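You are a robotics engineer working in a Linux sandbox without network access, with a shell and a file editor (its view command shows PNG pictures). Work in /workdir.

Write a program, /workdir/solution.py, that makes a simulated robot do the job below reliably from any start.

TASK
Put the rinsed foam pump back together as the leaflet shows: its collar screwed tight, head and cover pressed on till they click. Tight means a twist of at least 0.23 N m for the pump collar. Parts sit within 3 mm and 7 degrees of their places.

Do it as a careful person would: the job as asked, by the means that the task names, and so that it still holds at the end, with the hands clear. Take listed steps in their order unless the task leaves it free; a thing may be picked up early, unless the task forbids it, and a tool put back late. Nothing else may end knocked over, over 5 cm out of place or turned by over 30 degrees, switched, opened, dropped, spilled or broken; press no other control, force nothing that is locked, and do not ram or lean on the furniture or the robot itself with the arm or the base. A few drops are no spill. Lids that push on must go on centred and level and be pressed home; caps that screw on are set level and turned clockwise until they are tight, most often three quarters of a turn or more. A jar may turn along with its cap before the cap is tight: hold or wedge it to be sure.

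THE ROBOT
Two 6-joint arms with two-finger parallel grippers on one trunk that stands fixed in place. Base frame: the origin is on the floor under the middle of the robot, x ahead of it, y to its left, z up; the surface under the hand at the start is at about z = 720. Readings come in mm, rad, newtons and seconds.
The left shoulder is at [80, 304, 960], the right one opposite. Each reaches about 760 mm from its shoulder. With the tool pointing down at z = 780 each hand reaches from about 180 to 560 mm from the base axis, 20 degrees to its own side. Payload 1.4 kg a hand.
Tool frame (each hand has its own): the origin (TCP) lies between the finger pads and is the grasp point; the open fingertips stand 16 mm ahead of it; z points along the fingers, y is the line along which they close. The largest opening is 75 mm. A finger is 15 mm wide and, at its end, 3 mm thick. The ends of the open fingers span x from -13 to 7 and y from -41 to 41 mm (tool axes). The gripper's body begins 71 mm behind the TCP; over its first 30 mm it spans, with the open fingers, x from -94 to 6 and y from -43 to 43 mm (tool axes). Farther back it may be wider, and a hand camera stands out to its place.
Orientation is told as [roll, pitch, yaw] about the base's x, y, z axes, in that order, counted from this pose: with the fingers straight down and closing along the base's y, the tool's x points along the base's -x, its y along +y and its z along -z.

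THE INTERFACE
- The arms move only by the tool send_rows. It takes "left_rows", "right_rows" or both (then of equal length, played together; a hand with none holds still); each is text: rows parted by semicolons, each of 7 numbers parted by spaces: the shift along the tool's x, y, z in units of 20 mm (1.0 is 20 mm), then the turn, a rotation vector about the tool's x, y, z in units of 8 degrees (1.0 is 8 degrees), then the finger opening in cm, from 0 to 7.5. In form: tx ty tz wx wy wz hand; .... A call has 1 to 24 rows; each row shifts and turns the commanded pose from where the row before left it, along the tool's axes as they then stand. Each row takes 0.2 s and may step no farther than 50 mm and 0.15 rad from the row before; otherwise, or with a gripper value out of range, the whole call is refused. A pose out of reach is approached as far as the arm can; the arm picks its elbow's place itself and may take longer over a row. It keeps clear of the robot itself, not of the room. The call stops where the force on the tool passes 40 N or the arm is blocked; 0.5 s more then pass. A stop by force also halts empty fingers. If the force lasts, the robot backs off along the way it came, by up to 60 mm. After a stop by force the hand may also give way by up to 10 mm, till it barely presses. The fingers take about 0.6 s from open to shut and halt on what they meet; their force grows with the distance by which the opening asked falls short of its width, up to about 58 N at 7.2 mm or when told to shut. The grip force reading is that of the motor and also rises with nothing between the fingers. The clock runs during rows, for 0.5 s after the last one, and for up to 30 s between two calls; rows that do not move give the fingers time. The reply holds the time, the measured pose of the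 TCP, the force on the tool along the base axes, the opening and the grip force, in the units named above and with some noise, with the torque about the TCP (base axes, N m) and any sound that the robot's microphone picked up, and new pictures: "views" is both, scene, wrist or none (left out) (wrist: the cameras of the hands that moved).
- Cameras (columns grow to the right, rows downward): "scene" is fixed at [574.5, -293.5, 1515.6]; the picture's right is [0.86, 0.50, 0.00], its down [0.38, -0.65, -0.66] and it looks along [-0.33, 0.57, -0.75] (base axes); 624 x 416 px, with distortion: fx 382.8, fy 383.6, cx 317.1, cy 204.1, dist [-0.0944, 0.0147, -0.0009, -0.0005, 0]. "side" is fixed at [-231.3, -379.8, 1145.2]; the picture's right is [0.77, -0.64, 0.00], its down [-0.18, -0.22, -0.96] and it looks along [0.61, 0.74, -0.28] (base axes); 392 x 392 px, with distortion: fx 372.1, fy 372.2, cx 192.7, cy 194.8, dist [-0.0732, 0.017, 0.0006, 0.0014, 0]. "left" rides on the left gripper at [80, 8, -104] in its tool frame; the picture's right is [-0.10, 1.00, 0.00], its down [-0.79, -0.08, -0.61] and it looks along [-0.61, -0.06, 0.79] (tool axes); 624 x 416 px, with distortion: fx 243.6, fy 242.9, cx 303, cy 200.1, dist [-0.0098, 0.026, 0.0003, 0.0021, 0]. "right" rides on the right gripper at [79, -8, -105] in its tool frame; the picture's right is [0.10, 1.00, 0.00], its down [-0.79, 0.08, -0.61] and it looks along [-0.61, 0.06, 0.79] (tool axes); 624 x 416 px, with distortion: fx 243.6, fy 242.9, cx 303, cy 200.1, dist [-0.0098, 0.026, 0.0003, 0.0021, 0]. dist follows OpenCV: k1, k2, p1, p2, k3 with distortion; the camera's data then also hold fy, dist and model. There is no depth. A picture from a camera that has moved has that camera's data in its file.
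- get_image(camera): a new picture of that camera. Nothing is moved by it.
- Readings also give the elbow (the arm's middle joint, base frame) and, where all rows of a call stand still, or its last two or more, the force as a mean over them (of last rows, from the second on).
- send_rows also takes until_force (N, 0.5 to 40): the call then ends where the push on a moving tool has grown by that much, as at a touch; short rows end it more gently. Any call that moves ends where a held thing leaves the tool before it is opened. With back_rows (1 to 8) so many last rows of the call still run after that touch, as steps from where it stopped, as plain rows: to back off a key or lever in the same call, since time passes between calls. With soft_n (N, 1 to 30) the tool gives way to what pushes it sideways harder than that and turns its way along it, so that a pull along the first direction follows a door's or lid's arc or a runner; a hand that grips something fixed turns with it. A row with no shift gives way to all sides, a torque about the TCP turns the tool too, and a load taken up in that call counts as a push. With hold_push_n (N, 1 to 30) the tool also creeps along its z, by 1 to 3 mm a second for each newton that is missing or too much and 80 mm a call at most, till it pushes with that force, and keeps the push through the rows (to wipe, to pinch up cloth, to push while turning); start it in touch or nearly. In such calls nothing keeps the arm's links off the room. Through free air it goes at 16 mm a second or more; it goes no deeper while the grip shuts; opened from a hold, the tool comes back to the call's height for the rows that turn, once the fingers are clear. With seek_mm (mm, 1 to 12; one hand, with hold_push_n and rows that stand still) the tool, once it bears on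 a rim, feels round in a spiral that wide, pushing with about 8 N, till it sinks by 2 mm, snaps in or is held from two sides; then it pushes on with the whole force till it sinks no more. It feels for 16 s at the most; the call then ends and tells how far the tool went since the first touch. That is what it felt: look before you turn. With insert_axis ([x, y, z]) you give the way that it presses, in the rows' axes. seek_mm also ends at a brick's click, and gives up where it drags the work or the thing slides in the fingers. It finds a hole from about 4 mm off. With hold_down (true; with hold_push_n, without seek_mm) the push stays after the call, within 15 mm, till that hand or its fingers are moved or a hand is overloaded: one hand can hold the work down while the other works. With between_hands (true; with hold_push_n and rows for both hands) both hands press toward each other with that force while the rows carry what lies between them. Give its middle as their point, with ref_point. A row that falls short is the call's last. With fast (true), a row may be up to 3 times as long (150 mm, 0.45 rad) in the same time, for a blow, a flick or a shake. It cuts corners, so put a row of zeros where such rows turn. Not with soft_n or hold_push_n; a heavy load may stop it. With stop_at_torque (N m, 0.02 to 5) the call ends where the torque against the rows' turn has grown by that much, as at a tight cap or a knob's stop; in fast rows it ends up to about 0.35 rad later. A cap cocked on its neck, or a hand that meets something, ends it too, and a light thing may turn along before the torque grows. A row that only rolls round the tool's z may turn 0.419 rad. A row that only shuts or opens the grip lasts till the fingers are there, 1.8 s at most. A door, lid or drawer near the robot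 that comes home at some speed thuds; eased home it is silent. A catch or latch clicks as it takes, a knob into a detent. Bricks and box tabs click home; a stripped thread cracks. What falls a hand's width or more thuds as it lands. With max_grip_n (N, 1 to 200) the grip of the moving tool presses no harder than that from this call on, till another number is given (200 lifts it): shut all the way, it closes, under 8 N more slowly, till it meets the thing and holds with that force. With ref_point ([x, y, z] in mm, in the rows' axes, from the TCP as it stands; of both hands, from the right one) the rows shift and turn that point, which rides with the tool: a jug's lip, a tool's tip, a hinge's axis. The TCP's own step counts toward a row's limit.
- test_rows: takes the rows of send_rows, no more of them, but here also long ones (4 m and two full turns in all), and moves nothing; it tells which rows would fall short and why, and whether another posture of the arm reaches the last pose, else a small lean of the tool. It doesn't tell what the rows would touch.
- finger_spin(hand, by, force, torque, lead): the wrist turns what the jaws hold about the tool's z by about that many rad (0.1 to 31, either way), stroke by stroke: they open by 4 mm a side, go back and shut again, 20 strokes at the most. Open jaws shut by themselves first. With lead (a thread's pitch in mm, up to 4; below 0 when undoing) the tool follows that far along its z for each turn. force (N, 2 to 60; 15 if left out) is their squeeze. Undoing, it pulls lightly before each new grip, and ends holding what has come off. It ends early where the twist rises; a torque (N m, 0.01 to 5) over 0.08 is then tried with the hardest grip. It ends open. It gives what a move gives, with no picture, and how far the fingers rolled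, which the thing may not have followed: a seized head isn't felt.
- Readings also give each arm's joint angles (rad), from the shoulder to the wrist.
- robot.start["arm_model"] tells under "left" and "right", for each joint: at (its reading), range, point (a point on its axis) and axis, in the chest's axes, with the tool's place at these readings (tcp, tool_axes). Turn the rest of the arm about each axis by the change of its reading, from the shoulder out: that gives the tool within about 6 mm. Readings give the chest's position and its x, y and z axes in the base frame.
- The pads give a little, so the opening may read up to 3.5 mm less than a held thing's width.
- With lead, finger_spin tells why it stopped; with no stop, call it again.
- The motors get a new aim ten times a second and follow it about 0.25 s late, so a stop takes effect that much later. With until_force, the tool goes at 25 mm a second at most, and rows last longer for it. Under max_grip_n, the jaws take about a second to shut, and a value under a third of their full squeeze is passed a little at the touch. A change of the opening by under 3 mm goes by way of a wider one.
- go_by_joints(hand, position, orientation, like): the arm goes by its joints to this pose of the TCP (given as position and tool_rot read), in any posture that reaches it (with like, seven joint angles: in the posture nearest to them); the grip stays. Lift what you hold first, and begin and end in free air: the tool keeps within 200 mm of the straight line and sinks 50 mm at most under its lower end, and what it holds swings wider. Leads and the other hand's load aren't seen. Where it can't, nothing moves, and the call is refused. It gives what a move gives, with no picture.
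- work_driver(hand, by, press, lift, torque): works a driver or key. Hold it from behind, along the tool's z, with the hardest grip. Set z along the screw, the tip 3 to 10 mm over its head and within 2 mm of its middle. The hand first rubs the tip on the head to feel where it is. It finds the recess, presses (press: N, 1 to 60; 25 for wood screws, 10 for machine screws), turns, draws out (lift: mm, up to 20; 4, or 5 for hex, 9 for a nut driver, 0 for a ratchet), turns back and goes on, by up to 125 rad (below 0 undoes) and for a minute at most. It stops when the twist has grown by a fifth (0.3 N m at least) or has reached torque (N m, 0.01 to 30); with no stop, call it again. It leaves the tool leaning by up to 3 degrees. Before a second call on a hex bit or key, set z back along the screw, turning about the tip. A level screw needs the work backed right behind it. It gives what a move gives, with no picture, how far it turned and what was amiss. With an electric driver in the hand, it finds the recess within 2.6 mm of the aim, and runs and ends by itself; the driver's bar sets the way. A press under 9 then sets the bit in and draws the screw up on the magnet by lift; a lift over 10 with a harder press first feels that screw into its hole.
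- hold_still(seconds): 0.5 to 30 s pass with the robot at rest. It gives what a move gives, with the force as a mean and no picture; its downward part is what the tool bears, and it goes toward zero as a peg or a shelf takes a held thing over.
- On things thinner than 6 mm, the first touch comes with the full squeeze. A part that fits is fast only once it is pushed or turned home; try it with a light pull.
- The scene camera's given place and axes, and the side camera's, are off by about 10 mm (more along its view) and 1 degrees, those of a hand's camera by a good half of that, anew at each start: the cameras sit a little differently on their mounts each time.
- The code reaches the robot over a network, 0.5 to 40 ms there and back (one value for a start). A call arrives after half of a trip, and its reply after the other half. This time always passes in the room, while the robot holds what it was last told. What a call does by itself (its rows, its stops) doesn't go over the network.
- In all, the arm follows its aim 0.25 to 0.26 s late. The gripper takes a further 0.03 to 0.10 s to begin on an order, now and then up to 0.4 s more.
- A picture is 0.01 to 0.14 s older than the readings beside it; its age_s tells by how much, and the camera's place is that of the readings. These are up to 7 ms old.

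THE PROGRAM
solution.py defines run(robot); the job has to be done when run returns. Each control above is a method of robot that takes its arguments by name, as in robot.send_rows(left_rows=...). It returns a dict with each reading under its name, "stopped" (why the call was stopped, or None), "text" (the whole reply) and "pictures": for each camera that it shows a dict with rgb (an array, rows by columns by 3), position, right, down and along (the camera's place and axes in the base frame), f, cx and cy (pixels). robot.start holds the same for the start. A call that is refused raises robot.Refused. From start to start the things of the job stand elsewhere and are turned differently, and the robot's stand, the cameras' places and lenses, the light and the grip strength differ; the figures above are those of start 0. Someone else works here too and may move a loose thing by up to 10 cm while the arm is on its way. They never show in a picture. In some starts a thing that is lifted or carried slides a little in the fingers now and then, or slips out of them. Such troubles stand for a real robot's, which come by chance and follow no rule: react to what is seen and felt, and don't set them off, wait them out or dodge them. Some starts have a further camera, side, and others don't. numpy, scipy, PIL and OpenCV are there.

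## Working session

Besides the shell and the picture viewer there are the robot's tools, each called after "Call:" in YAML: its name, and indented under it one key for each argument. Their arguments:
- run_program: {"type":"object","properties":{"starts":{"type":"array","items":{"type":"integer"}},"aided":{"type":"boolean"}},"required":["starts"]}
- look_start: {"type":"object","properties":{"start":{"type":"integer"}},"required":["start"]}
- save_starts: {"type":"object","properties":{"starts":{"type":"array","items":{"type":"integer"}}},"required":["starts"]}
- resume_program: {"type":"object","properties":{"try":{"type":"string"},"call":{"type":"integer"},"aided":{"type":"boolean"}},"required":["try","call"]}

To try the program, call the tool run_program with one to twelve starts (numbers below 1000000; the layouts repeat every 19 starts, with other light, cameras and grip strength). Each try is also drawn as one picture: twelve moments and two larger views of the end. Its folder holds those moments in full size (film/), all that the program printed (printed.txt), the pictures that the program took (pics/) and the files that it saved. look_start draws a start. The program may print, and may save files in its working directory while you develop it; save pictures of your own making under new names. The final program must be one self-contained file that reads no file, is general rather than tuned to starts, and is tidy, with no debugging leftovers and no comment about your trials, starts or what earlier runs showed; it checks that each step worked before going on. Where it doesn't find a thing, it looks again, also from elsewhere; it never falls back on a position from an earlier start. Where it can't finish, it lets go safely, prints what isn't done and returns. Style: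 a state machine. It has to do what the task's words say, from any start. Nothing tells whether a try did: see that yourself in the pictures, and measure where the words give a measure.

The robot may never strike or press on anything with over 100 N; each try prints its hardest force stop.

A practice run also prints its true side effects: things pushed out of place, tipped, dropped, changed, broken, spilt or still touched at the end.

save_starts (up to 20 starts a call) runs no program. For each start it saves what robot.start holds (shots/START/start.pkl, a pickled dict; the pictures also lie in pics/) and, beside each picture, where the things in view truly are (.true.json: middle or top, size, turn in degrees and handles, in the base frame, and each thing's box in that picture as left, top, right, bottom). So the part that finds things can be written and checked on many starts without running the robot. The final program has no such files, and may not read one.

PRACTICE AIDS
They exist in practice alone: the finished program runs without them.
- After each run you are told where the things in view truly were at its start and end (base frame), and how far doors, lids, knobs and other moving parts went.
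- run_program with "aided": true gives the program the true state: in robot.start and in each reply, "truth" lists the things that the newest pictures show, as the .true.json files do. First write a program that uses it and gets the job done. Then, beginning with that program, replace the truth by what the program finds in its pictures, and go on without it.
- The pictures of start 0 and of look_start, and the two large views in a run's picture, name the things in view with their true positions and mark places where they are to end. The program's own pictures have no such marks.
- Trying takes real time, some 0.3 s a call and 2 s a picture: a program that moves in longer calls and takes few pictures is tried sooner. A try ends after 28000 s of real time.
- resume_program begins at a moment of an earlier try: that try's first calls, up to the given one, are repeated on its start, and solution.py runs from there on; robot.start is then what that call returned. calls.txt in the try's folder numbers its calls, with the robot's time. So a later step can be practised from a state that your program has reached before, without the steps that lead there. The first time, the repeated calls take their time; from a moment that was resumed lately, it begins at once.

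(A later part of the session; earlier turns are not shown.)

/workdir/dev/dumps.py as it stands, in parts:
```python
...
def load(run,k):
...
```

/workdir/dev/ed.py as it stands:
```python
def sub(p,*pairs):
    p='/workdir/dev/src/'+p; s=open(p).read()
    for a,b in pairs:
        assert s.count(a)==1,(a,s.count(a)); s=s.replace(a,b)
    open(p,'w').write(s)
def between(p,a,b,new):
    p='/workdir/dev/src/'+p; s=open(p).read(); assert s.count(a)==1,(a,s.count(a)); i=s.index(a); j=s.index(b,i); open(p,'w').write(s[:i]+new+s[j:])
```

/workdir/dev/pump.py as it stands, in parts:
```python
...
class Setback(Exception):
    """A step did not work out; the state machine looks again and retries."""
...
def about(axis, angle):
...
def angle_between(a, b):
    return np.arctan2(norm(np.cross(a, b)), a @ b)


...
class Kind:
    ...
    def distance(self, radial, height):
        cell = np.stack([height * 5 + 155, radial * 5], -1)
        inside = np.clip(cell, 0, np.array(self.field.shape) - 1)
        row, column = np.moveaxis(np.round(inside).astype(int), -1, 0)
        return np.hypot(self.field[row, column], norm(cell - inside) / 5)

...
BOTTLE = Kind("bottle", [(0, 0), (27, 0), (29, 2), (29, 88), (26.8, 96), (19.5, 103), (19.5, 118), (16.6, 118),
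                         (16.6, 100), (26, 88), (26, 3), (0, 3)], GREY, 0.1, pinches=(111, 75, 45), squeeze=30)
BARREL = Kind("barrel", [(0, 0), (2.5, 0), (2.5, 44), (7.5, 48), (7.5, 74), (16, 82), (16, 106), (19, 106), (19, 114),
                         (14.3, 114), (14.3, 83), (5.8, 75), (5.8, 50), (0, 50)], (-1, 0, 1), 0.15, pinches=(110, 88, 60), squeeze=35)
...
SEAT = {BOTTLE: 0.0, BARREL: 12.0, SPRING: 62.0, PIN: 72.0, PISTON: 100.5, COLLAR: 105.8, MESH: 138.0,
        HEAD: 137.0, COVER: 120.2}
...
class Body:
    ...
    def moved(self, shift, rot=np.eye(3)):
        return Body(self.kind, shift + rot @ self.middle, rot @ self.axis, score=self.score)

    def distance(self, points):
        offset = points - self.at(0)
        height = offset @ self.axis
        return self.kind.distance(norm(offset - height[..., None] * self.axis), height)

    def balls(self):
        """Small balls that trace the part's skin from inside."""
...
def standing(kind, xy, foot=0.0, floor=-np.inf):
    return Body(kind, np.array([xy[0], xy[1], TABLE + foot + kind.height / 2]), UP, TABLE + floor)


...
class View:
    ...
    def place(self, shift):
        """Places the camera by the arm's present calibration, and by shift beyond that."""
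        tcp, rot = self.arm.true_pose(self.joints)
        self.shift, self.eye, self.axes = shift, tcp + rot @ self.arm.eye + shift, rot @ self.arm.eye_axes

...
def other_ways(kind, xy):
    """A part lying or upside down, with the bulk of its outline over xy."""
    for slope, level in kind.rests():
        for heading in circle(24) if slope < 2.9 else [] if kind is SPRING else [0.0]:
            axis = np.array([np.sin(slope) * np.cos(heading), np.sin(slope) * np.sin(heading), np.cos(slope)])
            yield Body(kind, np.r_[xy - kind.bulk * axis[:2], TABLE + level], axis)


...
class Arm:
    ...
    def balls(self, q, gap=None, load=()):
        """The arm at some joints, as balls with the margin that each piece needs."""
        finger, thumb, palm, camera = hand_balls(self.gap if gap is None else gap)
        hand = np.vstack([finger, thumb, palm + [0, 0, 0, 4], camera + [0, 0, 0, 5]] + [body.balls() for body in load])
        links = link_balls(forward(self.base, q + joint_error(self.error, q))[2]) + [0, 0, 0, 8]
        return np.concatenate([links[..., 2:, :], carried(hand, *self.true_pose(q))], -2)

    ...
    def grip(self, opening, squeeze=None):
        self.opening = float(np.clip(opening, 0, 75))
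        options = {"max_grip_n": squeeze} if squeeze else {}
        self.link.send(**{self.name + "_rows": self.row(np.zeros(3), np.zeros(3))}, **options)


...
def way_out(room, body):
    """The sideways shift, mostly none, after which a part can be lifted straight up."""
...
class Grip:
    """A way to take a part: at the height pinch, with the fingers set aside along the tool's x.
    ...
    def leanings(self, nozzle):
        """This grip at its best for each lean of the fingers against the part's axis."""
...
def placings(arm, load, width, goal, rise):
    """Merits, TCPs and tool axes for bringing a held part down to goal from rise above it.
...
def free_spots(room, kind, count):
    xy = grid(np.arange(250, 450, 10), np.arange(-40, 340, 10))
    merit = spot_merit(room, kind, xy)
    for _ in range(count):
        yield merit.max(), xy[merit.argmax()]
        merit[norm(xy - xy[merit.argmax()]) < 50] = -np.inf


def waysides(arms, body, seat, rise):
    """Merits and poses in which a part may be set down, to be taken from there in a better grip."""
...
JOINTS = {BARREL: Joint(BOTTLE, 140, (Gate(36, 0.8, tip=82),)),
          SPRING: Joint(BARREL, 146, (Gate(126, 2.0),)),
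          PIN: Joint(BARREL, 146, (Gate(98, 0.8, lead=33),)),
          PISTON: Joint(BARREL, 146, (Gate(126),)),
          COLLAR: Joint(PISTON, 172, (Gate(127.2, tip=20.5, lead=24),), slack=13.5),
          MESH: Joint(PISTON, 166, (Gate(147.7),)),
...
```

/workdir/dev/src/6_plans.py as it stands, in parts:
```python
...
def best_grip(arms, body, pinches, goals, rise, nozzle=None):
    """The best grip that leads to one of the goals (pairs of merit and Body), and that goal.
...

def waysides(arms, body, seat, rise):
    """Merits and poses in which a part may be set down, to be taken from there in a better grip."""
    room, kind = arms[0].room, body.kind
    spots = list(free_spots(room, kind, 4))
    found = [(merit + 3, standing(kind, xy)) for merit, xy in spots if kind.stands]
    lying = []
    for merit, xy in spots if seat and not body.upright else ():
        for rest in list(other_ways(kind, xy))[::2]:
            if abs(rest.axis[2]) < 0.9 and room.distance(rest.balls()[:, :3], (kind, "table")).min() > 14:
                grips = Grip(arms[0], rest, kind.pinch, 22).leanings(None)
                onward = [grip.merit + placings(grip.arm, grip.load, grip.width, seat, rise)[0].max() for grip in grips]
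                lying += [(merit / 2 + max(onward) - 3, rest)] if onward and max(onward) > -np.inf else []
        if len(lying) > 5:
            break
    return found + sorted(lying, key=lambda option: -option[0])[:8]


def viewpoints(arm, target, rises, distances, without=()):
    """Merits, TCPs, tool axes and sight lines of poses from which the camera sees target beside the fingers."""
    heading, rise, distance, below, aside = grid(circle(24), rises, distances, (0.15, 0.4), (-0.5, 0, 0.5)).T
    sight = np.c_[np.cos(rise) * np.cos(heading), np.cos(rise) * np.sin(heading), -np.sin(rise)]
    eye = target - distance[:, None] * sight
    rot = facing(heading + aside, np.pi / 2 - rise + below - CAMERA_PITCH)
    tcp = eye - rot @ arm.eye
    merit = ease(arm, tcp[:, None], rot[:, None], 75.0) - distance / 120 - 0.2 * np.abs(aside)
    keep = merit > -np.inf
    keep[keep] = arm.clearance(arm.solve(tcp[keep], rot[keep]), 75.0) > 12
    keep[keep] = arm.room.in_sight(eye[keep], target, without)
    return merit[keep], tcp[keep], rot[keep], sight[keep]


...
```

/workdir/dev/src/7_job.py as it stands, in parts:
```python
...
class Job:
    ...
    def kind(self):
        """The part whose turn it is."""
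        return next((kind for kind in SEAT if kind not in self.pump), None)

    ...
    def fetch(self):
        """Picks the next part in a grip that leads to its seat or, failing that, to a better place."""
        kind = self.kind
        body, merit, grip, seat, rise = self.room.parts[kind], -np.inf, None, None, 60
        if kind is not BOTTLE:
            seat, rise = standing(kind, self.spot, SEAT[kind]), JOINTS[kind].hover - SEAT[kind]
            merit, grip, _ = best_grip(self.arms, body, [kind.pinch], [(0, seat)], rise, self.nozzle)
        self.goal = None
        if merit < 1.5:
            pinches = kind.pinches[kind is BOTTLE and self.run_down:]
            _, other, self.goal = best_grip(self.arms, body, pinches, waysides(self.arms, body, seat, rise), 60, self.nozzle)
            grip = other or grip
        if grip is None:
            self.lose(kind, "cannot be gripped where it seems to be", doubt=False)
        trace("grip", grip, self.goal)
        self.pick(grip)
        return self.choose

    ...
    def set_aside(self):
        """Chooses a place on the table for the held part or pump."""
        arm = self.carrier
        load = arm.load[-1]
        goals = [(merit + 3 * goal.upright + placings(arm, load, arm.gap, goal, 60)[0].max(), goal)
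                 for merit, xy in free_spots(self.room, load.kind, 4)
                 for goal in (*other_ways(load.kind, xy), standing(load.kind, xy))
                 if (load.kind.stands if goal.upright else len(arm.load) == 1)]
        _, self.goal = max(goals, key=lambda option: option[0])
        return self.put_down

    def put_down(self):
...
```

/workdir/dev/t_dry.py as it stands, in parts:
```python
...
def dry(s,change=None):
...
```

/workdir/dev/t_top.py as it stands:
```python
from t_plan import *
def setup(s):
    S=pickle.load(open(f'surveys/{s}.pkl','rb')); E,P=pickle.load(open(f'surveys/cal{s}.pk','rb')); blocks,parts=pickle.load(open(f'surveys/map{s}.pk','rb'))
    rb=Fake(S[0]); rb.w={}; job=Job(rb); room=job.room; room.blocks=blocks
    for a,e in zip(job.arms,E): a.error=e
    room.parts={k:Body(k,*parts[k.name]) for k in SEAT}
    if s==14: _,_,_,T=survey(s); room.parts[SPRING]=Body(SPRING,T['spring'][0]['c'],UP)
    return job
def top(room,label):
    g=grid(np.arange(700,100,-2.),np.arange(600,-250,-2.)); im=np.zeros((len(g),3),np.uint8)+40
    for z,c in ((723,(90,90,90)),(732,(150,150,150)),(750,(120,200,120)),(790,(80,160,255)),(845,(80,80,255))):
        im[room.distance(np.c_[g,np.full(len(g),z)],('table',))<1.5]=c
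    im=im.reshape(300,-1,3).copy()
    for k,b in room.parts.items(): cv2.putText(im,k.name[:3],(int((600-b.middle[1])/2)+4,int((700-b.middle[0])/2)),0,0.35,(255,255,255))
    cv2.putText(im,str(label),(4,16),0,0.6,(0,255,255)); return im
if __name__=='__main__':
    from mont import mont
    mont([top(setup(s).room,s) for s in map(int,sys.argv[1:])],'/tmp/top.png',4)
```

```bash
cd /workdir/dev; cat > e1.py <<'E'
from dumps import *
from t_top import top
import time
job,d=load('044_start66',8)
room=job.room
print(room.parts.keys(), d['T'].get('barrel') if isinstance(d['T'],dict) else None)
job2,d2=load('044_start66',5)
room.parts=job2.room.parts
for k,b in room.parts.items(): print(k.name,b.middle,b.axis)
for b in room.blocks['holder']: print(b[0],b[2],np.degrees(np.arctan2(b[1][1,0],b[1][0,0])))
print(room.blocks['wall'])
cv2.imwrite('/tmp/m.png',cv2.resize(top(room,66),None,fx=2,fy=2))
body=room.parts[BARREL]
print('wayout',way_out(room,body))
print(room.distance(body.balls()[:,:3],(BARREL,'table')).min())
seat,rise=standing(BARREL,job.spot,SEAT[BARREL]),JOINTS[BARREL].hover-SEAT[BARREL]
for arm in job.arms:
  for pinch in BARREL.pinches:
    for play,aside in ((22,0),(11,0),(11,-3)):
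        g=Grip(arm,body,pinch,play,aside).leanings(None)
        print(arm.name,pinch,play,aside,[(round(np.degrees(angle_between(-x.rot[:,2],body.axis))),round(x.merit,1)) for x in g])
w=waysides(job.arms,body,seat,rise); print([(round(m,1),b.middle,b.axis) for m,b in w])
E
python3 e1.py
```

```text
dict_keys([<pump.Kind object at 0x7f265080ce90>, <pump.Kind object at 0x7f265080cd60>, <pump.Kind object at 0x7f2650cd6450>, <pump.Kind object at 0x7f2650cc2f10>, <pump.Kind object at 0x7f2650cc3020>, <pump.Kind object at 0x7f2650812a50>, <pump.Kind object at 0x7f2650ccb390>, <pump.Kind object at 0x7f2650c6eba0>]) {'name': 'pump barrel', 'centre': [280.0, 329.0, 732.0], 'size': [38.0, 38.0, 114.0], 'yaw': -95.0, 'tilt': 80, 'foot_top_z': [699.0, 765.0]}
piston [239.  161.3 743.6] [0. 0. 1.]
pin [296.9 275.4 748. ] [0. 0. 1.]
collar [256.3 -34.5 735.1] [0. 0. 1.]
mesh [433.1 198.6 730. ] [0. 0. 1.]
barrel [290.7 331.9 733. ] [-1.   0.1  0.2]
head [382.4  19.6 733.9] [ 0. -0.  1.]
cover [352.  173.4 745.7] [0. 0. 1.]
spring [379.6  92.7 738. ] [0. 0. 1.]
bottle [287.2  80.2 779. ] [0. 0. 1.]
[340.4 276.8 718. ] [114.5  30.    7. ] 1.941633763895341
[298.9 275.4 730. ] [67. 12. 10.] 1.941633763895341
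[390.4 278.5 762. ] [ 2.5 22.  42. ] 1.941633763895341
[443.3 280.3 762. ] [ 2.5 22.  42. ] 1.941633763895341
[416.9 279.4 801. ] [29. 22.  3.] 1.941633763895341
[416.9 279.4 726. ] [29. 22.  6.] 1.941633763895341
[(array([450. , 696.5, 750. ]), array([[1., 0., 0.],
       [0., 1., 0.],
       [0., 0., 1.]]), array([450. , 203.5, 750. ]))]
wayout [0. 0. 0.]
17.218251978960517
left 110 22 0 [(103, np.float64(1.4))]
left 110 11 0 [(103, np.float64(1.5))]
left 110 11 -3 [(103, np.float64(1.5))]
left 88 22 0 [(95, np.float64(1.4))]
left 88 11 0 [(95, np.float64(1.6))]
left 88 11 -3 [(95, np.float64(1.5))]
left 60 22 0 [(86, np.float64(0.6)), (77, np.float64(0.5))]
left 60 11 0 [(86, np.float64(0.6)), (77, np.float64(0.5))]
left 60 11 -3 [(86, np.float64(0.1)), (77, np.float64(1.0))]
right 110 22 0 []
right 110 11 0 []
right 110 11 -3 []
right 88 22 0 []
right 88 11 0 []
right 88 11 -3 []
right 60 22 0 []
right 60 11 0 []
right 60 11 -3 []
[]
```

View /tmp/m.png

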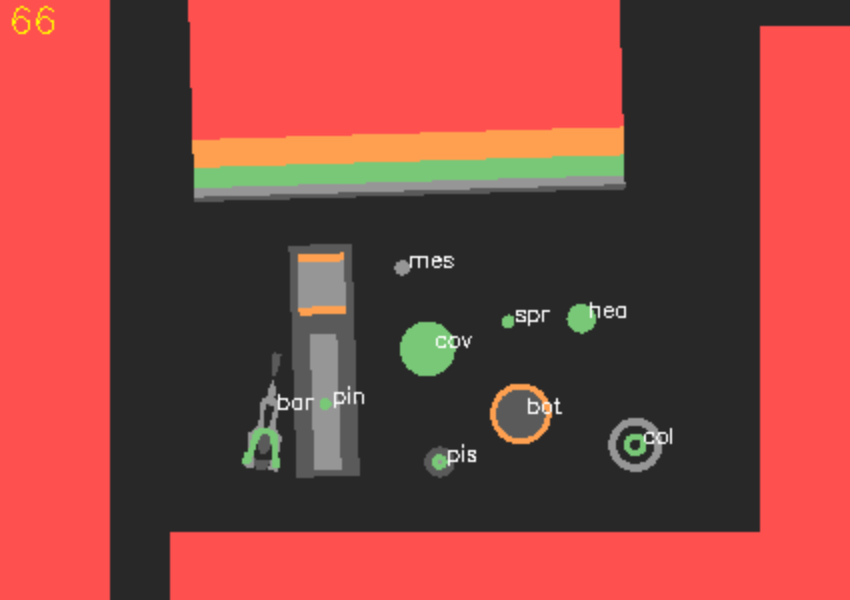

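```bash
cd /workdir/dev; cat > e1.py <<'E'
from dumps import *
import time
job,d=load('044_start66',5); room=job.room; arms=job.arms
body=room.parts[BARREL]; kind=BARREL
seat,rise=standing(BARREL,job.spot,SEAT[BARREL]),JOINTS[BARREL].hover-SEAT[BARREL]
for g in Grip(arms[0],body,110,22).leanings(None): print('direct',g.load.axis,placings(g.arm,g.load,g.width,seat,rise)[0].max())
for merit,xy in free_spots(room,kind,8):
    print(merit,xy)
    for rest in list(other_ways(kind,xy))[::2]:
        dist=room.distance(rest.balls()[:, :3], (kind, "table")).min()
        s=''
        if dist>5:
            grips = Grip(arms[0], rest, kind.pinch, 22).leanings(None)
            s=[(round(np.degrees(angle_between(-grip.rot[:,2],rest.axis))),round(grip.merit,1),round(placings(grip.arm, grip.load, grip.width, seat, rise)[0].max(),1)) for grip in grips]
        print('   ',rest.axis,round(dist),[tuple(map(float,x)) for x in s])
E
python3 e1.py
```

```text
direct [1.  0.  0.2] -inf
0.3615976585674098 [300. 140.]
    [ 0.  0. -1.] 16 []
    [1.  0.3 0.1] 10 []
    [0.7 0.7 0.1] 4 []
    [0.3 1.  0.1] 0 []
    [-0.3  1.   0.1] 0 []
    [-0.7  0.7  0.1] 15 []
    [-1.   0.3  0.1] 18 []
    [-1.  -0.3  0.1] 0 []
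    [-0.7 -0.7  0.1] 0 []
    [-0.3 -1.   0.1] 8 [(86.0, -1.4, -inf), (120.0, 0.6, -inf)]
    [ 0.3 -1.   0.1] 5 []
    [ 0.7 -0.7  0.1] 7 []
    [ 1.  -0.3  0.1] 0 []
0.3238461665618114 [340. 110.]
    [ 0.  0. -1.] 16 [(163.0, -0.2, -inf)]
    [1.  0.3 0.1] 1 []
    [0.7 0.7 0.1] 1 []
    [0.3 1.  0.1] 14 [(103.0, -0.3, -inf)]
    [-0.3  1.   0.1] 11 []
    [-0.7  0.7  0.1] 11 []
    [-1.   0.3  0.1] 2 []
    [-1.  -0.3  0.1] 7 [(86.0, -1.7, -inf)]
    [-0.7 -0.7  0.1] 6 [(86.0, -1.2, -inf)]
    [-0.3 -1.   0.1] 0 []
    [ 0.3 -1.   0.1] 2 []
    [ 0.7 -0.7  0.1] 12 [(86.0, -0.6, 0.7)]
    [ 1.  -0.3  0.1] 13 [(60.0, -0.4, 1.5), (69.0, 1.3, 1.4), (77.0, 1.5, 1.1), (86.0, 1.3, 0.7), (95.0, 0.8, -inf)]
0.24416827006927988 [290. 190.]
    [ 0.  0. -1.] 22 [(138.0, 0.8, -inf), (155.0, -0.3, -inf), (163.0, 0.7, -inf)]
    [1.  0.3 0.1] 1 []
    [0.7 0.7 0.1] 2 []
    [0.3 1.  0.1] 3 []
    [-0.3  1.   0.1] 7 [(77.0, 0.7, -inf), (69.0, 1.2, 1.2), (60.0, 1.2, 1.5), (52.0, 0.9, 1.5), (43.0, 0.5, 1.4), (34.0, 0.2, 1.4), (69.0, 0.2, 1.4), (77.0, 0.8, 1.1)]
    [-0.7  0.7  0.1] 6 [(86.0, -0.7, -inf), (77.0, 1.3, -inf), (69.0, 1.2, 1.2)]
    [-1.   0.3  0.1] 0 []
    [-1.  -0.3  0.1] 6 [(86.0, -0.5, -inf)]
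    [-0.7 -0.7  0.1] 1 []
    [-0.3 -1.   0.1] -6 []
    [ 0.3 -1.   0.1] -6 []
    [ 0.7 -0.7  0.1] 1 []
    [ 1.  -0.3  0.1] 14 [(95.0, 0.0, -inf)]
0.2173372908221664 [390. 130.]
    [ 0.  0. -1.] 15 [(155.0, -0.1, -inf), (163.0, 1.0, -inf)]
    [1.  0.3 0.1] 4 []
    [0.7 0.7 0.1] 14 []
    [0.3 1.  0.1] 0 []
    [-0.3  1.   0.1] 5 [(86.0, -0.8, -inf)]
    [-0.7  0.7  0.1] 8 [(95.0, -1.2, -inf), (86.0, -0.2, -inf), (77.0, 0.1, -inf), (69.0, -0.3, 1.2), (60.0, -1.4, 1.5)]
    [-1.   0.3  0.1] 4 []
    [-1.  -0.3  0.1] 9 []
    [-0.7 -0.7  0.1] 7 []
    [-0.3 -1.   0.1] 10 [(77.0, -0.1, -inf), (69.0, -0.8, 1.2), (60.0, -1.2, 1.5), (52.0, -1.7, 1.5), (60.0, 0.8, 1.5), (69.0, 1.1, 1.4), (77.0, 1.3, 1.1), (86.0, 1.4, 0.7), (95.0, 1.4, -inf), (103.0, 1.3, -inf)]
    [ 0.3 -1.   0.1] 0 []
    [ 0.7 -0.7  0.1] 0 []
    [ 1.  -0.3  0.1] 6 [(77.0, 1.6, 1.1), (86.0, 1.6, 0.7), (95.0, 1.4, -inf), (103.0, 1.1, -inf), (112.0, 0.4, -inf), (120.0, -1.8, -inf)]
0.17562125505901094 [440. 130.]
    [ 0.  0. -1.] 36 [(138.0, 0.6, -inf), (163.0, 1.1, -inf)]
    [1.  0.3 0.1] 16 [(86.0, 1.0, 0.7), (95.0, 1.8, -inf), (103.0, 1.0, -inf)]
    [0.7 0.7 0.1] 12 [(112.0, 0.5, -inf), (103.0, 1.4, -inf), (95.0, 1.4, -inf), (86.0, 1.4, -inf), (77.0, 1.1, -inf), (86.0, 1.4, 0.7), (95.0, 1.9, -inf), (103.0, 1.8, -inf), (112.0, 1.5, -inf), (120.0, 0.8, -inf), (129.0, -0.3, -inf)]
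    [0.3 1.  0.1] 32 [(103.0, 1.4, -inf), (95.0, 1.9, -inf), (86.0, 2.0, -inf), (77.0, 2.0, -inf), (69.0, 1.8, 1.2), (60.0, 1.0, 1.5), (52.0, 0.4, 1.5), (43.0, 0.2, 1.4), (77.0, 0.6, 1.1), (86.0, 1.8, 0.7), (95.0, 1.8, -inf), (103.0, 1.6, -inf), (112.0, 1.2, -inf), (120.0, -0.1, -inf)]
    [-0.3  1.   0.1] 33 [(112.0, 0.5, -inf), (103.0, 1.2, -inf), (95.0, 1.8, -inf), (86.0, 2.0, -inf), (77.0, 2.0, -inf), (69.0, 1.2, 1.2)]
    [-0.7  0.7  0.1] 9 [(95.0, 1.3, -inf), (86.0, 2.0, -inf), (77.0, 2.0, -inf), (69.0, 2.0, 1.2), (60.0, 1.5, 1.5), (52.0, 1.1, 1.5), (43.0, 0.3, 1.4)]
    [-1.   0.3  0.1] -12 []
    [-1.  -0.3  0.1] -13 []
    [-0.7 -0.7  0.1] 6 [(95.0, 1.6, -inf), (86.0, 2.0, -inf), (77.0, 2.0, -inf), (69.0, 1.8, 1.2), (60.0, 1.0, 1.5), (52.0, 0.5, 1.5), (43.0, 0.4, 1.4), (34.0, 0.1, 1.4), (69.0, 0.8, 1.4), (77.0, 1.1, 1.1), (86.0, 1.4, 0.7), (95.0, 1.3, -inf), (103.0, 0.8, -inf)]
    [-0.3 -1.   0.1] 18 [(103.0, 1.7, -inf), (95.0, 2.0, -inf), (86.0, 1.9, -inf), (77.0, 1.8, -inf), (69.0, 1.6, 1.2), (60.0, 0.8, 1.5), (52.0, 0.1, 1.5), (60.0, 0.8, 1.5), (69.0, 1.3, 1.4), (77.0, 1.5, 1.1), (86.0, 1.6, 0.7), (95.0, 1.8, -inf), (103.0, 1.7, -inf), (112.0, 1.1, -inf)]
    [ 0.3 -1.   0.1] 6 [(60.0, 0.7, 1.5), (69.0, 1.4, 1.4), (77.0, 1.9, 1.1), (86.0, 2.0, 0.7), (95.0, 2.0, -inf), (103.0, 1.3, -inf)]
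    [ 0.7 -0.7  0.1] 6 [(77.0, 0.2, 1.1), (86.0, 1.5, 0.7), (95.0, 1.9, -inf), (103.0, 1.6, -inf), (112.0, 1.3, -inf), (120.0, -1.1, -inf)]
    [ 1.  -0.3  0.1] 0 []
-0.040762666968172934 [350.  60.]
    [ 0.  0. -1.] 21 [(155.0, -1.1, -inf), (163.0, 0.1, -inf)]
    [1.  0.3 0.1] 7 []
    [0.7 0.7 0.1] 15 [(52.0, -2.0, 1.5), (52.0, -0.3, 1.5), (60.0, 0.8, 1.5), (69.0, 1.3, 1.4), (77.0, 1.7, 1.1), (86.0, 1.7, 0.7), (95.0, 1.1, -inf), (103.0, 0.0, -inf)]
    [0.3 1.  0.1] 13 []
    [-0.3  1.   0.1] 11 []
    [-0.7  0.7  0.1] 0 []
    [-1.   0.3  0.1] 13 [(95.0, -1.1, -inf), (86.0, -0.5, -inf), (77.0, -0.7, -inf)]
    [-1.  -0.3  0.1] 10 [(86.0, -0.3, -inf)]
    [-0.7 -0.7  0.1] 0 []
    [-0.3 -1.   0.1] 10 []
    [ 0.3 -1.   0.1] 11 []
    [ 0.7 -0.7  0.1] 1 []
    [ 1.  -0.3  0.1] 3 []
-0.22722379431545658 [440.  80.]
    [ 0.  0. -1.] 33 [(138.0, 1.3, -inf), (146.0, -0.4, -inf), (155.0, 0.7, -inf), (163.0, 1.3, -inf)]
    [1.  0.3 0.1] 23 [(86.0, 1.1, 0.7), (95.0, 1.8, -inf), (103.0, 1.2, -inf), (112.0, 0.6, -inf)]
    [0.7 0.7 0.1] 0 []
    [0.3 1.  0.1] 28 [(112.0, -0.1, -inf), (103.0, 1.6, -inf), (95.0, 1.9, -inf), (86.0, 2.0, -inf), (77.0, 2.0, -inf), (69.0, 2.0, 1.2), (60.0, 1.5, 1.5), (52.0, 1.0, 1.5), (43.0, 0.7, 1.4), (34.0, -0.4, 1.4), (60.0, 1.3, 1.5), (69.0, 1.8, 1.4), (77.0, 1.9, 1.1), (86.0, 1.8, 0.7), (95.0, 1.6, -inf), (103.0, 1.4, -inf), (112.0, 1.1, -inf)]
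    [-0.3  1.   0.1] 32 [(103.0, 0.7, -inf), (95.0, 1.3, -inf), (86.0, 1.8, -inf), (77.0, 1.8, -inf), (69.0, 1.8, 1.2), (60.0, 1.2, 1.5)]
    [-0.7  0.7  0.1] 11 [(95.0, 1.0, -inf), (86.0, 1.9, -inf), (77.0, 2.0, -inf), (69.0, 1.9, 1.2), (60.0, 0.9, 1.5)]
    [-1.   0.3  0.1] -10 []
    [-1.  -0.3  0.1] -12 []
    [-0.7 -0.7  0.1] 8 [(95.0, 1.4, -inf), (86.0, 1.8, -inf), (77.0, 1.8, -inf), (69.0, 1.7, 1.2), (60.0, 1.2, 1.5), (52.0, 0.8, 1.5), (43.0, 0.5, 1.4), (34.0, -1.2, 1.4), (43.0, 0.6, 1.5), (52.0, 1.2, 1.5), (60.0, 1.6, 1.5), (69.0, 1.6, 1.4), (77.0, 1.6, 1.1), (86.0, 1.4, 0.7), (95.0, 1.2, -inf), (103.0, 1.1, -inf)]
    [-0.3 -1.   0.1] 33 [(112.0, 1.2, -inf), (103.0, 1.8, -inf), (95.0, 1.8, -inf), (86.0, 1.7, -inf), (77.0, 1.5, -inf), (69.0, 1.3, 1.2), (60.0, 0.7, 1.5), (69.0, 1.1, 1.4), (77.0, 1.8, 1.1), (86.0, 1.9, 0.7), (95.0, 2.0, -inf), (103.0, 1.9, -inf), (112.0, 1.9, -inf), (120.0, 1.4, -inf), (129.0, 0.8, -inf)]
    [ 0.3 -1.   0.1] 32 [(69.0, 0.8, 1.4), (77.0, 1.5, 1.1), (86.0, 1.9, 0.7), (95.0, 2.0, -inf), (103.0, 2.0, -inf), (112.0, 1.9, -inf), (120.0, 0.9, -inf)]
    [ 0.7 -0.7  0.1] 15 [(77.0, 0.0, 1.1), (86.0, 1.5, 0.7), (95.0, 1.9, -inf), (103.0, 1.6, -inf), (112.0, 0.7, -inf)]
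    [ 1.  -0.3  0.1] 0 []
-0.5455521853864888 [320.  20.]
    [ 0.  0. -1.] 23 [(155.0, -0.2, -inf), (163.0, 1.1, -inf)]
    [1.  0.3 0.1] 11 [(69.0, 0.5, 1.4), (77.0, 1.0, 1.1), (86.0, 1.1, 0.7), (95.0, 1.0, -inf), (103.0, -0.8, -inf)]
    [0.7 0.7 0.1] 1 []
    [0.3 1.  0.1] 12 []
    [-0.3  1.   0.1] 15 [(103.0, 0.5, -inf), (95.0, 0.3, -inf), (86.0, 1.2, -inf), (77.0, -0.1, -inf)]
    [-0.7  0.7  0.1] 14 [(95.0, 1.1, -inf), (86.0, -0.1, -inf), (77.0, -0.4, -inf)]
    [-1.   0.3  0.1] 7 []
    [-1.  -0.3  0.1] 8 [(103.0, -0.8, -inf), (69.0, -0.7, 1.4)]
    [-0.7 -0.7  0.1] 6 [(60.0, -0.4, 1.5), (52.0, -0.3, 1.5), (69.0, 1.7, 1.4), (77.0, 1.9, 1.1), (86.0, 1.4, 0.7), (95.0, 1.1, -inf), (103.0, -0.4, -inf)]
    [-0.3 -1.   0.1] 19 [(77.0, 1.6, 1.1), (86.0, 1.6, 0.7), (95.0, 1.8, -inf), (103.0, 1.4, -inf), (112.0, -0.5, -inf)]
    [ 0.3 -1.   0.1] 0 []
    [ 0.7 -0.7  0.1] 0 []
    [ 1.  -0.3  0.1] 21 [(77.0, 1.0, 1.1), (86.0, 1.5, 0.7), (95.0, 1.6, -inf), (103.0, 0.5, -inf)]
```

```bash
cd /workdir/dev; cp -r src src_v8; cat ed.py; cat > e1.py <<'E'
from ed import *
between('6_plans.py','def waysides(','def viewpoints(','''def resting_places(room, kind):
    """Merits and poses in which a part has room on the table, in a list for each spot, the handiest first."""
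    for merit, xy in free_spots(room, kind, 16):
        rests = [rest for rest in list(other_ways(kind, xy))[::2]
                 if abs(rest.axis[2]) < 0.9 and room.distance(rest.balls()[:, :3], (kind, "table")).min() > 14]
        yield [(merit + 3, standing(kind, xy))] * bool(kind.stands) + [(merit / 2, rest) for rest in rests]


def waysides(arm, body, seat, rise):
    """Lists of merits and poses in which a part may be set down, to be taken from there in a better grip."""
    found = []
    for count, places in enumerate(resting_places(arm.room, body.kind), 1):
        for merit, rest in places:
            if rest.upright:
                found.append((merit, rest))
            elif seat and not body.upright and sum(not place.upright for _, place in found) < 12:
                onward = [grip.merit + placings(arm, grip.load, grip.width, seat, rise)[0].max()
                          for grip in Grip(arm, rest, body.kind.pinch, 22).leanings(None)]
                found += [(merit + total - 3, rest) for total in [max(onward, default=-np.inf)] if total > -np.inf]
        if count % 4 == 0 and found:
            yield sorted(found, key=lambda option: -option[0])[:12]
            found = []


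''')
sub('7_job.py','''        if merit < 1.5:
            pinches = kind.pinches[kind is BOTTLE and self.run_down:]
            _, other, self.goal = best_grip(self.arms, body, pinches, waysides(self.arms, body, seat, rise), 60, self.nozzle)
            grip = other or grip
''','''        pinches = kind.pinches[kind is BOTTLE and self.run_down:]
        for goals in waysides(self.arms[0], body, seat, rise) if merit < 1.5 else ():
            _, other, self.goal = best_grip(self.arms, body, pinches, goals, 60, self.nozzle)
            if grip := other or grip:
                break
''')
sub('7_job.py','''        goals = [(merit + 3 * goal.upright + placings(arm, load, arm.gap, goal, 60)[0].max(), goal)
                 for merit, xy in free_spots(self.room, load.kind, 4)
                 for goal in (*other_ways(load.kind, xy), standing(load.kind, xy))
                 if (load.kind.stands if goal.upright else len(arm.load) == 1)]
        _, self.goal = max(goals, key=lambda option: option[0])
        return self.put_down
''','''        goals = []
        for count, places in enumerate(resting_places(self.room, load.kind), 1):
            goals += [(merit + placings(arm, load, arm.gap, goal, 60)[0].max(), goal)
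                      for merit, goal in places if goal.upright or len(arm.load) == 1]
            merit, self.goal = max(goals, key=lambda option: option[0], default=(-np.inf, None))
            if count >= 4 and merit > -np.inf:
                return self.put_down
        raise Setback(f"there is no place for the {load.kind.name}")
''')
E
python3 e1.py; grep -n "def put_down" -A12 src/7_job.py
```

```text
def sub(p,*pairs):
    p='/workdir/dev/src/'+p; s=open(p).read()
    for a,b in pairs:
        assert s.count(a)==1,(a,s.count(a)); s=s.replace(a,b)
    open(p,'w').write(s)
def between(p,a,b,new):
    p='/workdir/dev/src/'+p; s=open(p).read(); assert s.count(a)==1,(a,s.count(a)); i=s.index(a); j=s.index(b,i); open(p,'w').write(s[:i]+new+s[j:])
455:    def put_down(self):
456-        """Sets the held part or pump on the table."""
457-        arm, goal = self.carrier, self.goal
458-        merits, tcps, rots = placings(arm, arm.load[-1], arm.gap, goal, 60)
459-        merits -= 0.2 * np.abs(arm.solve(tcps, rots) - arm.joints()).max(1)
460-        if merits.max() == -np.inf:
461-            self.setbacks += 1
462-            return self.set_aside if self.setbacks < MOST_SETBACKS else self.give_up
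463-        tcp, rot = tcps[merits.argmax()], rots[merits.argmax()]
464-        self.make_way(arm)
465-        arm.travel(tcp + 50 * UP, rot)
466-        arm.line(tcp + 16 * UP, rot, step=10)
467-        self.lower(arm, tcp, rot, 3, 14)Traceback (most recent call last):
  File "/workdir/dev/e1.py", line 27, in <module>
    sub('7_job.py','''        if merit < 1.5:
    ~~~^^^^^^^^^^^^^^^^^^^^^^^^^^^^^^^^^^^^^^
                pinches = kind.pinches[kind is BOTTLE and self.run_down:]
                ^^^^^^^^^^^^^^^^^^^^^^^^^^^^^^^^^^^^^^^^^^^^^^^^^^^^^^^^^
    ...<6 lines>...
                    break
                    ^^^^^
    ''')
    ^^^^
  File "/workdir/dev/ed.py", line 3, in sub
    for a,b in pairs:
        ^^^
ValueError: too many values to unpack (expected 2)
```

```bash
cd /workdir/dev; cat > e1.py <<'E'
from ed import *
sub('7_job.py',('''        if merit < 1.5:
            pinches = kind.pinches[kind is BOTTLE and self.run_down:]
            _, other, self.goal = best_grip(self.arms, body, pinches, waysides(self.arms, body, seat, rise), 60, self.nozzle)
            grip = other or grip
''','''        pinches = kind.pinches[kind is BOTTLE and self.run_down:]
        for goals in waysides(self.arms[0], body, seat, rise) if merit < 1.5 else ():
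            _, other, self.goal = best_grip(self.arms, body, pinches, goals, 60, self.nozzle)
            if grip := other or grip:
                break
'''),('''        goals = [(merit + 3 * goal.upright + placings(arm, load, arm.gap, goal, 60)[0].max(), goal)
                 for merit, xy in free_spots(self.room, load.kind, 4)
                 for goal in (*other_ways(load.kind, xy), standing(load.kind, xy))
                 if (load.kind.stands if goal.upright else len(arm.load) == 1)]
        _, self.goal = max(goals, key=lambda option: option[0])
        return self.put_down
''','''        goals = []
        for count, places in enumerate(resting_places(self.room, load.kind), 1):
            goals += [(merit + placings(arm, load, arm.gap, goal, 60)[0].max(), goal)
                      for merit, goal in places if goal.upright or len(arm.load) == 1]
            merit, self.goal = max(goals, key=lambda option: option[0], default=(-np.inf, None))
            if count >= 4 and merit > -np.inf:
                return self.put_down
        raise Setback(f"there is no place for the {load.kind.name}")
'''))
E
python3 e1.py; sh build.sh; cat > e1.py <<'E'
from dumps import *
import time
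job,d=load('044_start66',5); room=job.room; arms=job.arms
pump.trace=lambda w,*a: print(w,a[0].arm.name,a[0].pinch,a[0].play,a[0].merit,a[1].middle,a[1].axis) if w=='grip' else None
job.pick=lambda g:None
t=time.time(); job.fetch(); print(time.time()-t)
for m,xy in free_spots(room,BARREL,16): print(round(m,1),xy,end='; ')
E
python3 e1.py; cat t_plan.py | head -60
```

```text
grip left 88 22 1.4442024707577004 [431.5  98.3 732.8] [0.3 1.  0.1]
4.038859844207764
0.4 [300. 140.]; 0.3 [340. 110.]; 0.2 [290. 190.]; 0.2 [390. 130.]; 0.2 [440. 130.]; -0.0 [350.  60.]; -0.2 [440.  80.]; -0.5 [320.  20.]; -0.8 [250.  30.]; -0.9 [430.  30.]; -1.3 [350. -20.]; -1.6 [410. -20.]; -3.1 [330. 220.]; -3.1 [390. 220.]; -3.3 [250. 120.]; -3.5 [250. 220.]; from cache import *; import time
np.set_printoptions(suppress=True,linewidth=220,precision=1)
class Fake:
    class Refused(Exception): pass
    def __init__(s,start): s.start=start; s.r=dict(start); s.n=0
    def send_rows(s,views=None,**kw):
        s.n+=1; s.r=r=dict(s.r); r['text']=''; r['stopped']=None
        for h in ('left','right'):
            if h+'_rows' in kw:
                p=np.array(r[h+'_position'],float); R=Rotation.from_euler('xyz',r[h+'_tool_rot']).as_matrix()@DOWN
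                for row in kw[h+'_rows'].split(';'):
                    v=np.array(row.split(),float); assert norm(v[:3])<2.5 and norm(v[3:6])*8<np.degrees(0.15),v
                    p=p+R@v[:3]*20; R=R@turn(np.radians(8*v[3:6])); r[h+'_finger_gap']=max(v[6]*10,s.w.get(h,0))
                r[h+'_position']=p; r[h+'_tool_rot']=Rotation.from_matrix(R@DOWN).as_euler('xyz')
        return r
def plan(s):
    S=pickle.load(open(f'surveys/{s}.pkl','rb')); E,P=pickle.load(open(f'surveys/cal{s}.pk','rb')); blocks,parts=pickle.load(open(f'surveys/map{s}.pk','rb'))
    rb=Fake(S[0]); rb.w={}; job=Job(rb); room=job.room; room.blocks=blocks
    for a,e in zip(job.arms,E): a.error=e
    room.parts={k:Body(k,*parts[k.name]) for k in SEAT}
    if s==14: _,_,_,T=survey(s); room.parts[SPRING]=Body(SPRING,T['spring'][0]['c'],UP)
    def pick(grip):
        arm=grip.arm; job.make_way(arm); arm.grip(opening_for(grip.body.kind)); tcp=pinch_point(grip.body,grip.rot)
        arm.travel(tcp-APPROACH*grip.rot[:,2],grip.rot); arm.line(tcp,grip.rot); out=way_out(room,grip.body); rb.w[arm.name]=grip.body.kind.width; arm.grip(0)
        room.parts.pop(grip.body.kind); arm.take([grip.body]); arm.line(tcp+out+50*UP,grip.rot)
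        o.append('%s:%s%.2f/%.1f%s'%(grip.body.kind.name[:3],arm.name[0],grip.lean,grip.merit,' out%s'%out.round() if out.any() else ''))
    job.pick=pick; o=[]; t=time.time()
    for kind in SEAT:
      try:
        if kind is BOTTLE and job.stands_well(room.parts[BOTTLE]): job.pump=[BOTTLE]; o.append('stay%s'%job.spot.round()); continue
        nxt=job.fetch(); arm=job.hand
        if nxt==job.put_down:
            m,tcps,rots=placings(arm,arm.load[0],job.goal,60); arm.travel(tcps[m.argmax()]+50*UP,rots[m.argmax()]); room.parts[kind]=job.goal; o.append('PUT%s'%job.goal.middle[:2])
        else:
            joint=JOINTS[kind]; seat=ON_THREAD-1 if kind is COLLAR else SEAT[kind]
            (last,rot),watch=plan_insertion(arm,standing(kind,job.spot,seat),joint.levels[0]+15-seat,np.r_[job.spot,TABLE+joint.mouth])
            foot=(last+rot@arm.load[0].at(0))[2]-TABLE; arm.travel(last+(joint.levels[0]+15-foot)*UP,rot); arm.other.grip(75); arm.other.travel(*watch)
            eye=watch[0]+watch[1]@arm.other.eye; own=last+rot@arm.eye; c=np.r_[job.spot,0]
            o.append('(f%d d%d a%d)'%(foot-seat,norm((eye-c)[:2]),np.degrees(angle_between((eye-c)*[1,1,0],(own-c)*[1,1,0]))))
            arm.line(last+45*UP,rot)
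        arm.load=[]; rb.w={}; arm.grip(30); job.pump.append(kind); job.put_pump(job.spot)
        if kind is COLLAR:
            y=stroke_range(job.arms[0],job.spot); m,p=plan_hold(job.arms[0],job.spot); o.append('[turn %.1f hold %s]'%(y[0]-y[-1],p and (p[0],round(m,1)))); job.run_down=True
      except Setback as e:
        o.append('!!%s'%e); room.parts.pop(kind,None); job.pump.append(kind)
        if BOTTLE not in room.parts: break
        job.put_pump(job.spot)
        for a in job.arms: a.load=[]
    print(s,' '.join(o),'t%.0f'%(time.time()-t),flush=True)
if __name__=='__main__':
  for s in map(int,sys.argv[1:]): plan(s)
```

```bash
cd /workdir/dev; cat > t_dry2.py <<'E'
"""Dry runs with the whole scene offset, parts jittered and one part moved."""
from t_dry import *
def changer(seed,note):
    def change(job):
        rng=np.random.default_rng(seed); room=job.room; off=np.r_[rng.uniform(-10,16),rng.uniform(-8,8),0]
        for name,bl in room.blocks.items():
            if name!='robot': room.blocks[name]=[(m+off,a,h) for m,a,h in bl]
        for k,b in room.parts.items():
            j=np.r_[rng.normal(0,1.5,2),0]*(k not in (PIN,SPRING))
            room.parts[k]=replace(b,middle=b.middle+off+j,axis=about(2,rng.normal(0,0.03))@b.axis)
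        if rng.random()<0.7:
            kind=[BOTTLE,BARREL,BARREL,SPRING,PISTON,COLLAR,MESH,HEAD,COVER][rng.integers(9)]; b=room.parts[kind]
            for _ in range(200):
                n=replace(b,middle=b.middle+rng.uniform(55,100)*about(2,rng.uniform(0,7))[:,0])
                if room.distance(n.balls()[:,:3],(kind,'table')).min()>10 and 200<n.middle[0]<560 and b.at(0)[2]<TABLE+15+5*(kind is BARREL):
                    room.parts[kind]=n; note.append('%s->%s'%(kind.name,n.middle[:2].round())); break
    return change
if __name__=='__main__':
    for seed in range(int(sys.argv[1]),int(sys.argv[2]),int(sys.argv[3])):
        note=[]; r=dry(seed%19,changer(seed,note)); print(seed,note,r,flush=True)
E
export OMP_NUM_THREADS=1 OPENBLAS_NUM_THREADS=1; (nice python3 t_dry2.py 0 114 2 > /tmp/d0.txt 2>&1 &) ; (nice python3 t_dry2.py 1 114 2 > /tmp/d1.txt 2>&1 &); cat wrapper.py; cat ../solution.py | head -20
```

```text
import sys; sys.path.insert(0,'/workdir/dev')
import devrun,drops
PLAN={}
def run(robot): devrun.run(robot,20,drops.dropper(PLAN))
import sys; sys.path.insert(0,'/workdir/dev')
import devrun,drops
PLAN={}
def run(robot): devrun.run(robot,20,drops.dropper(PLAN))
```

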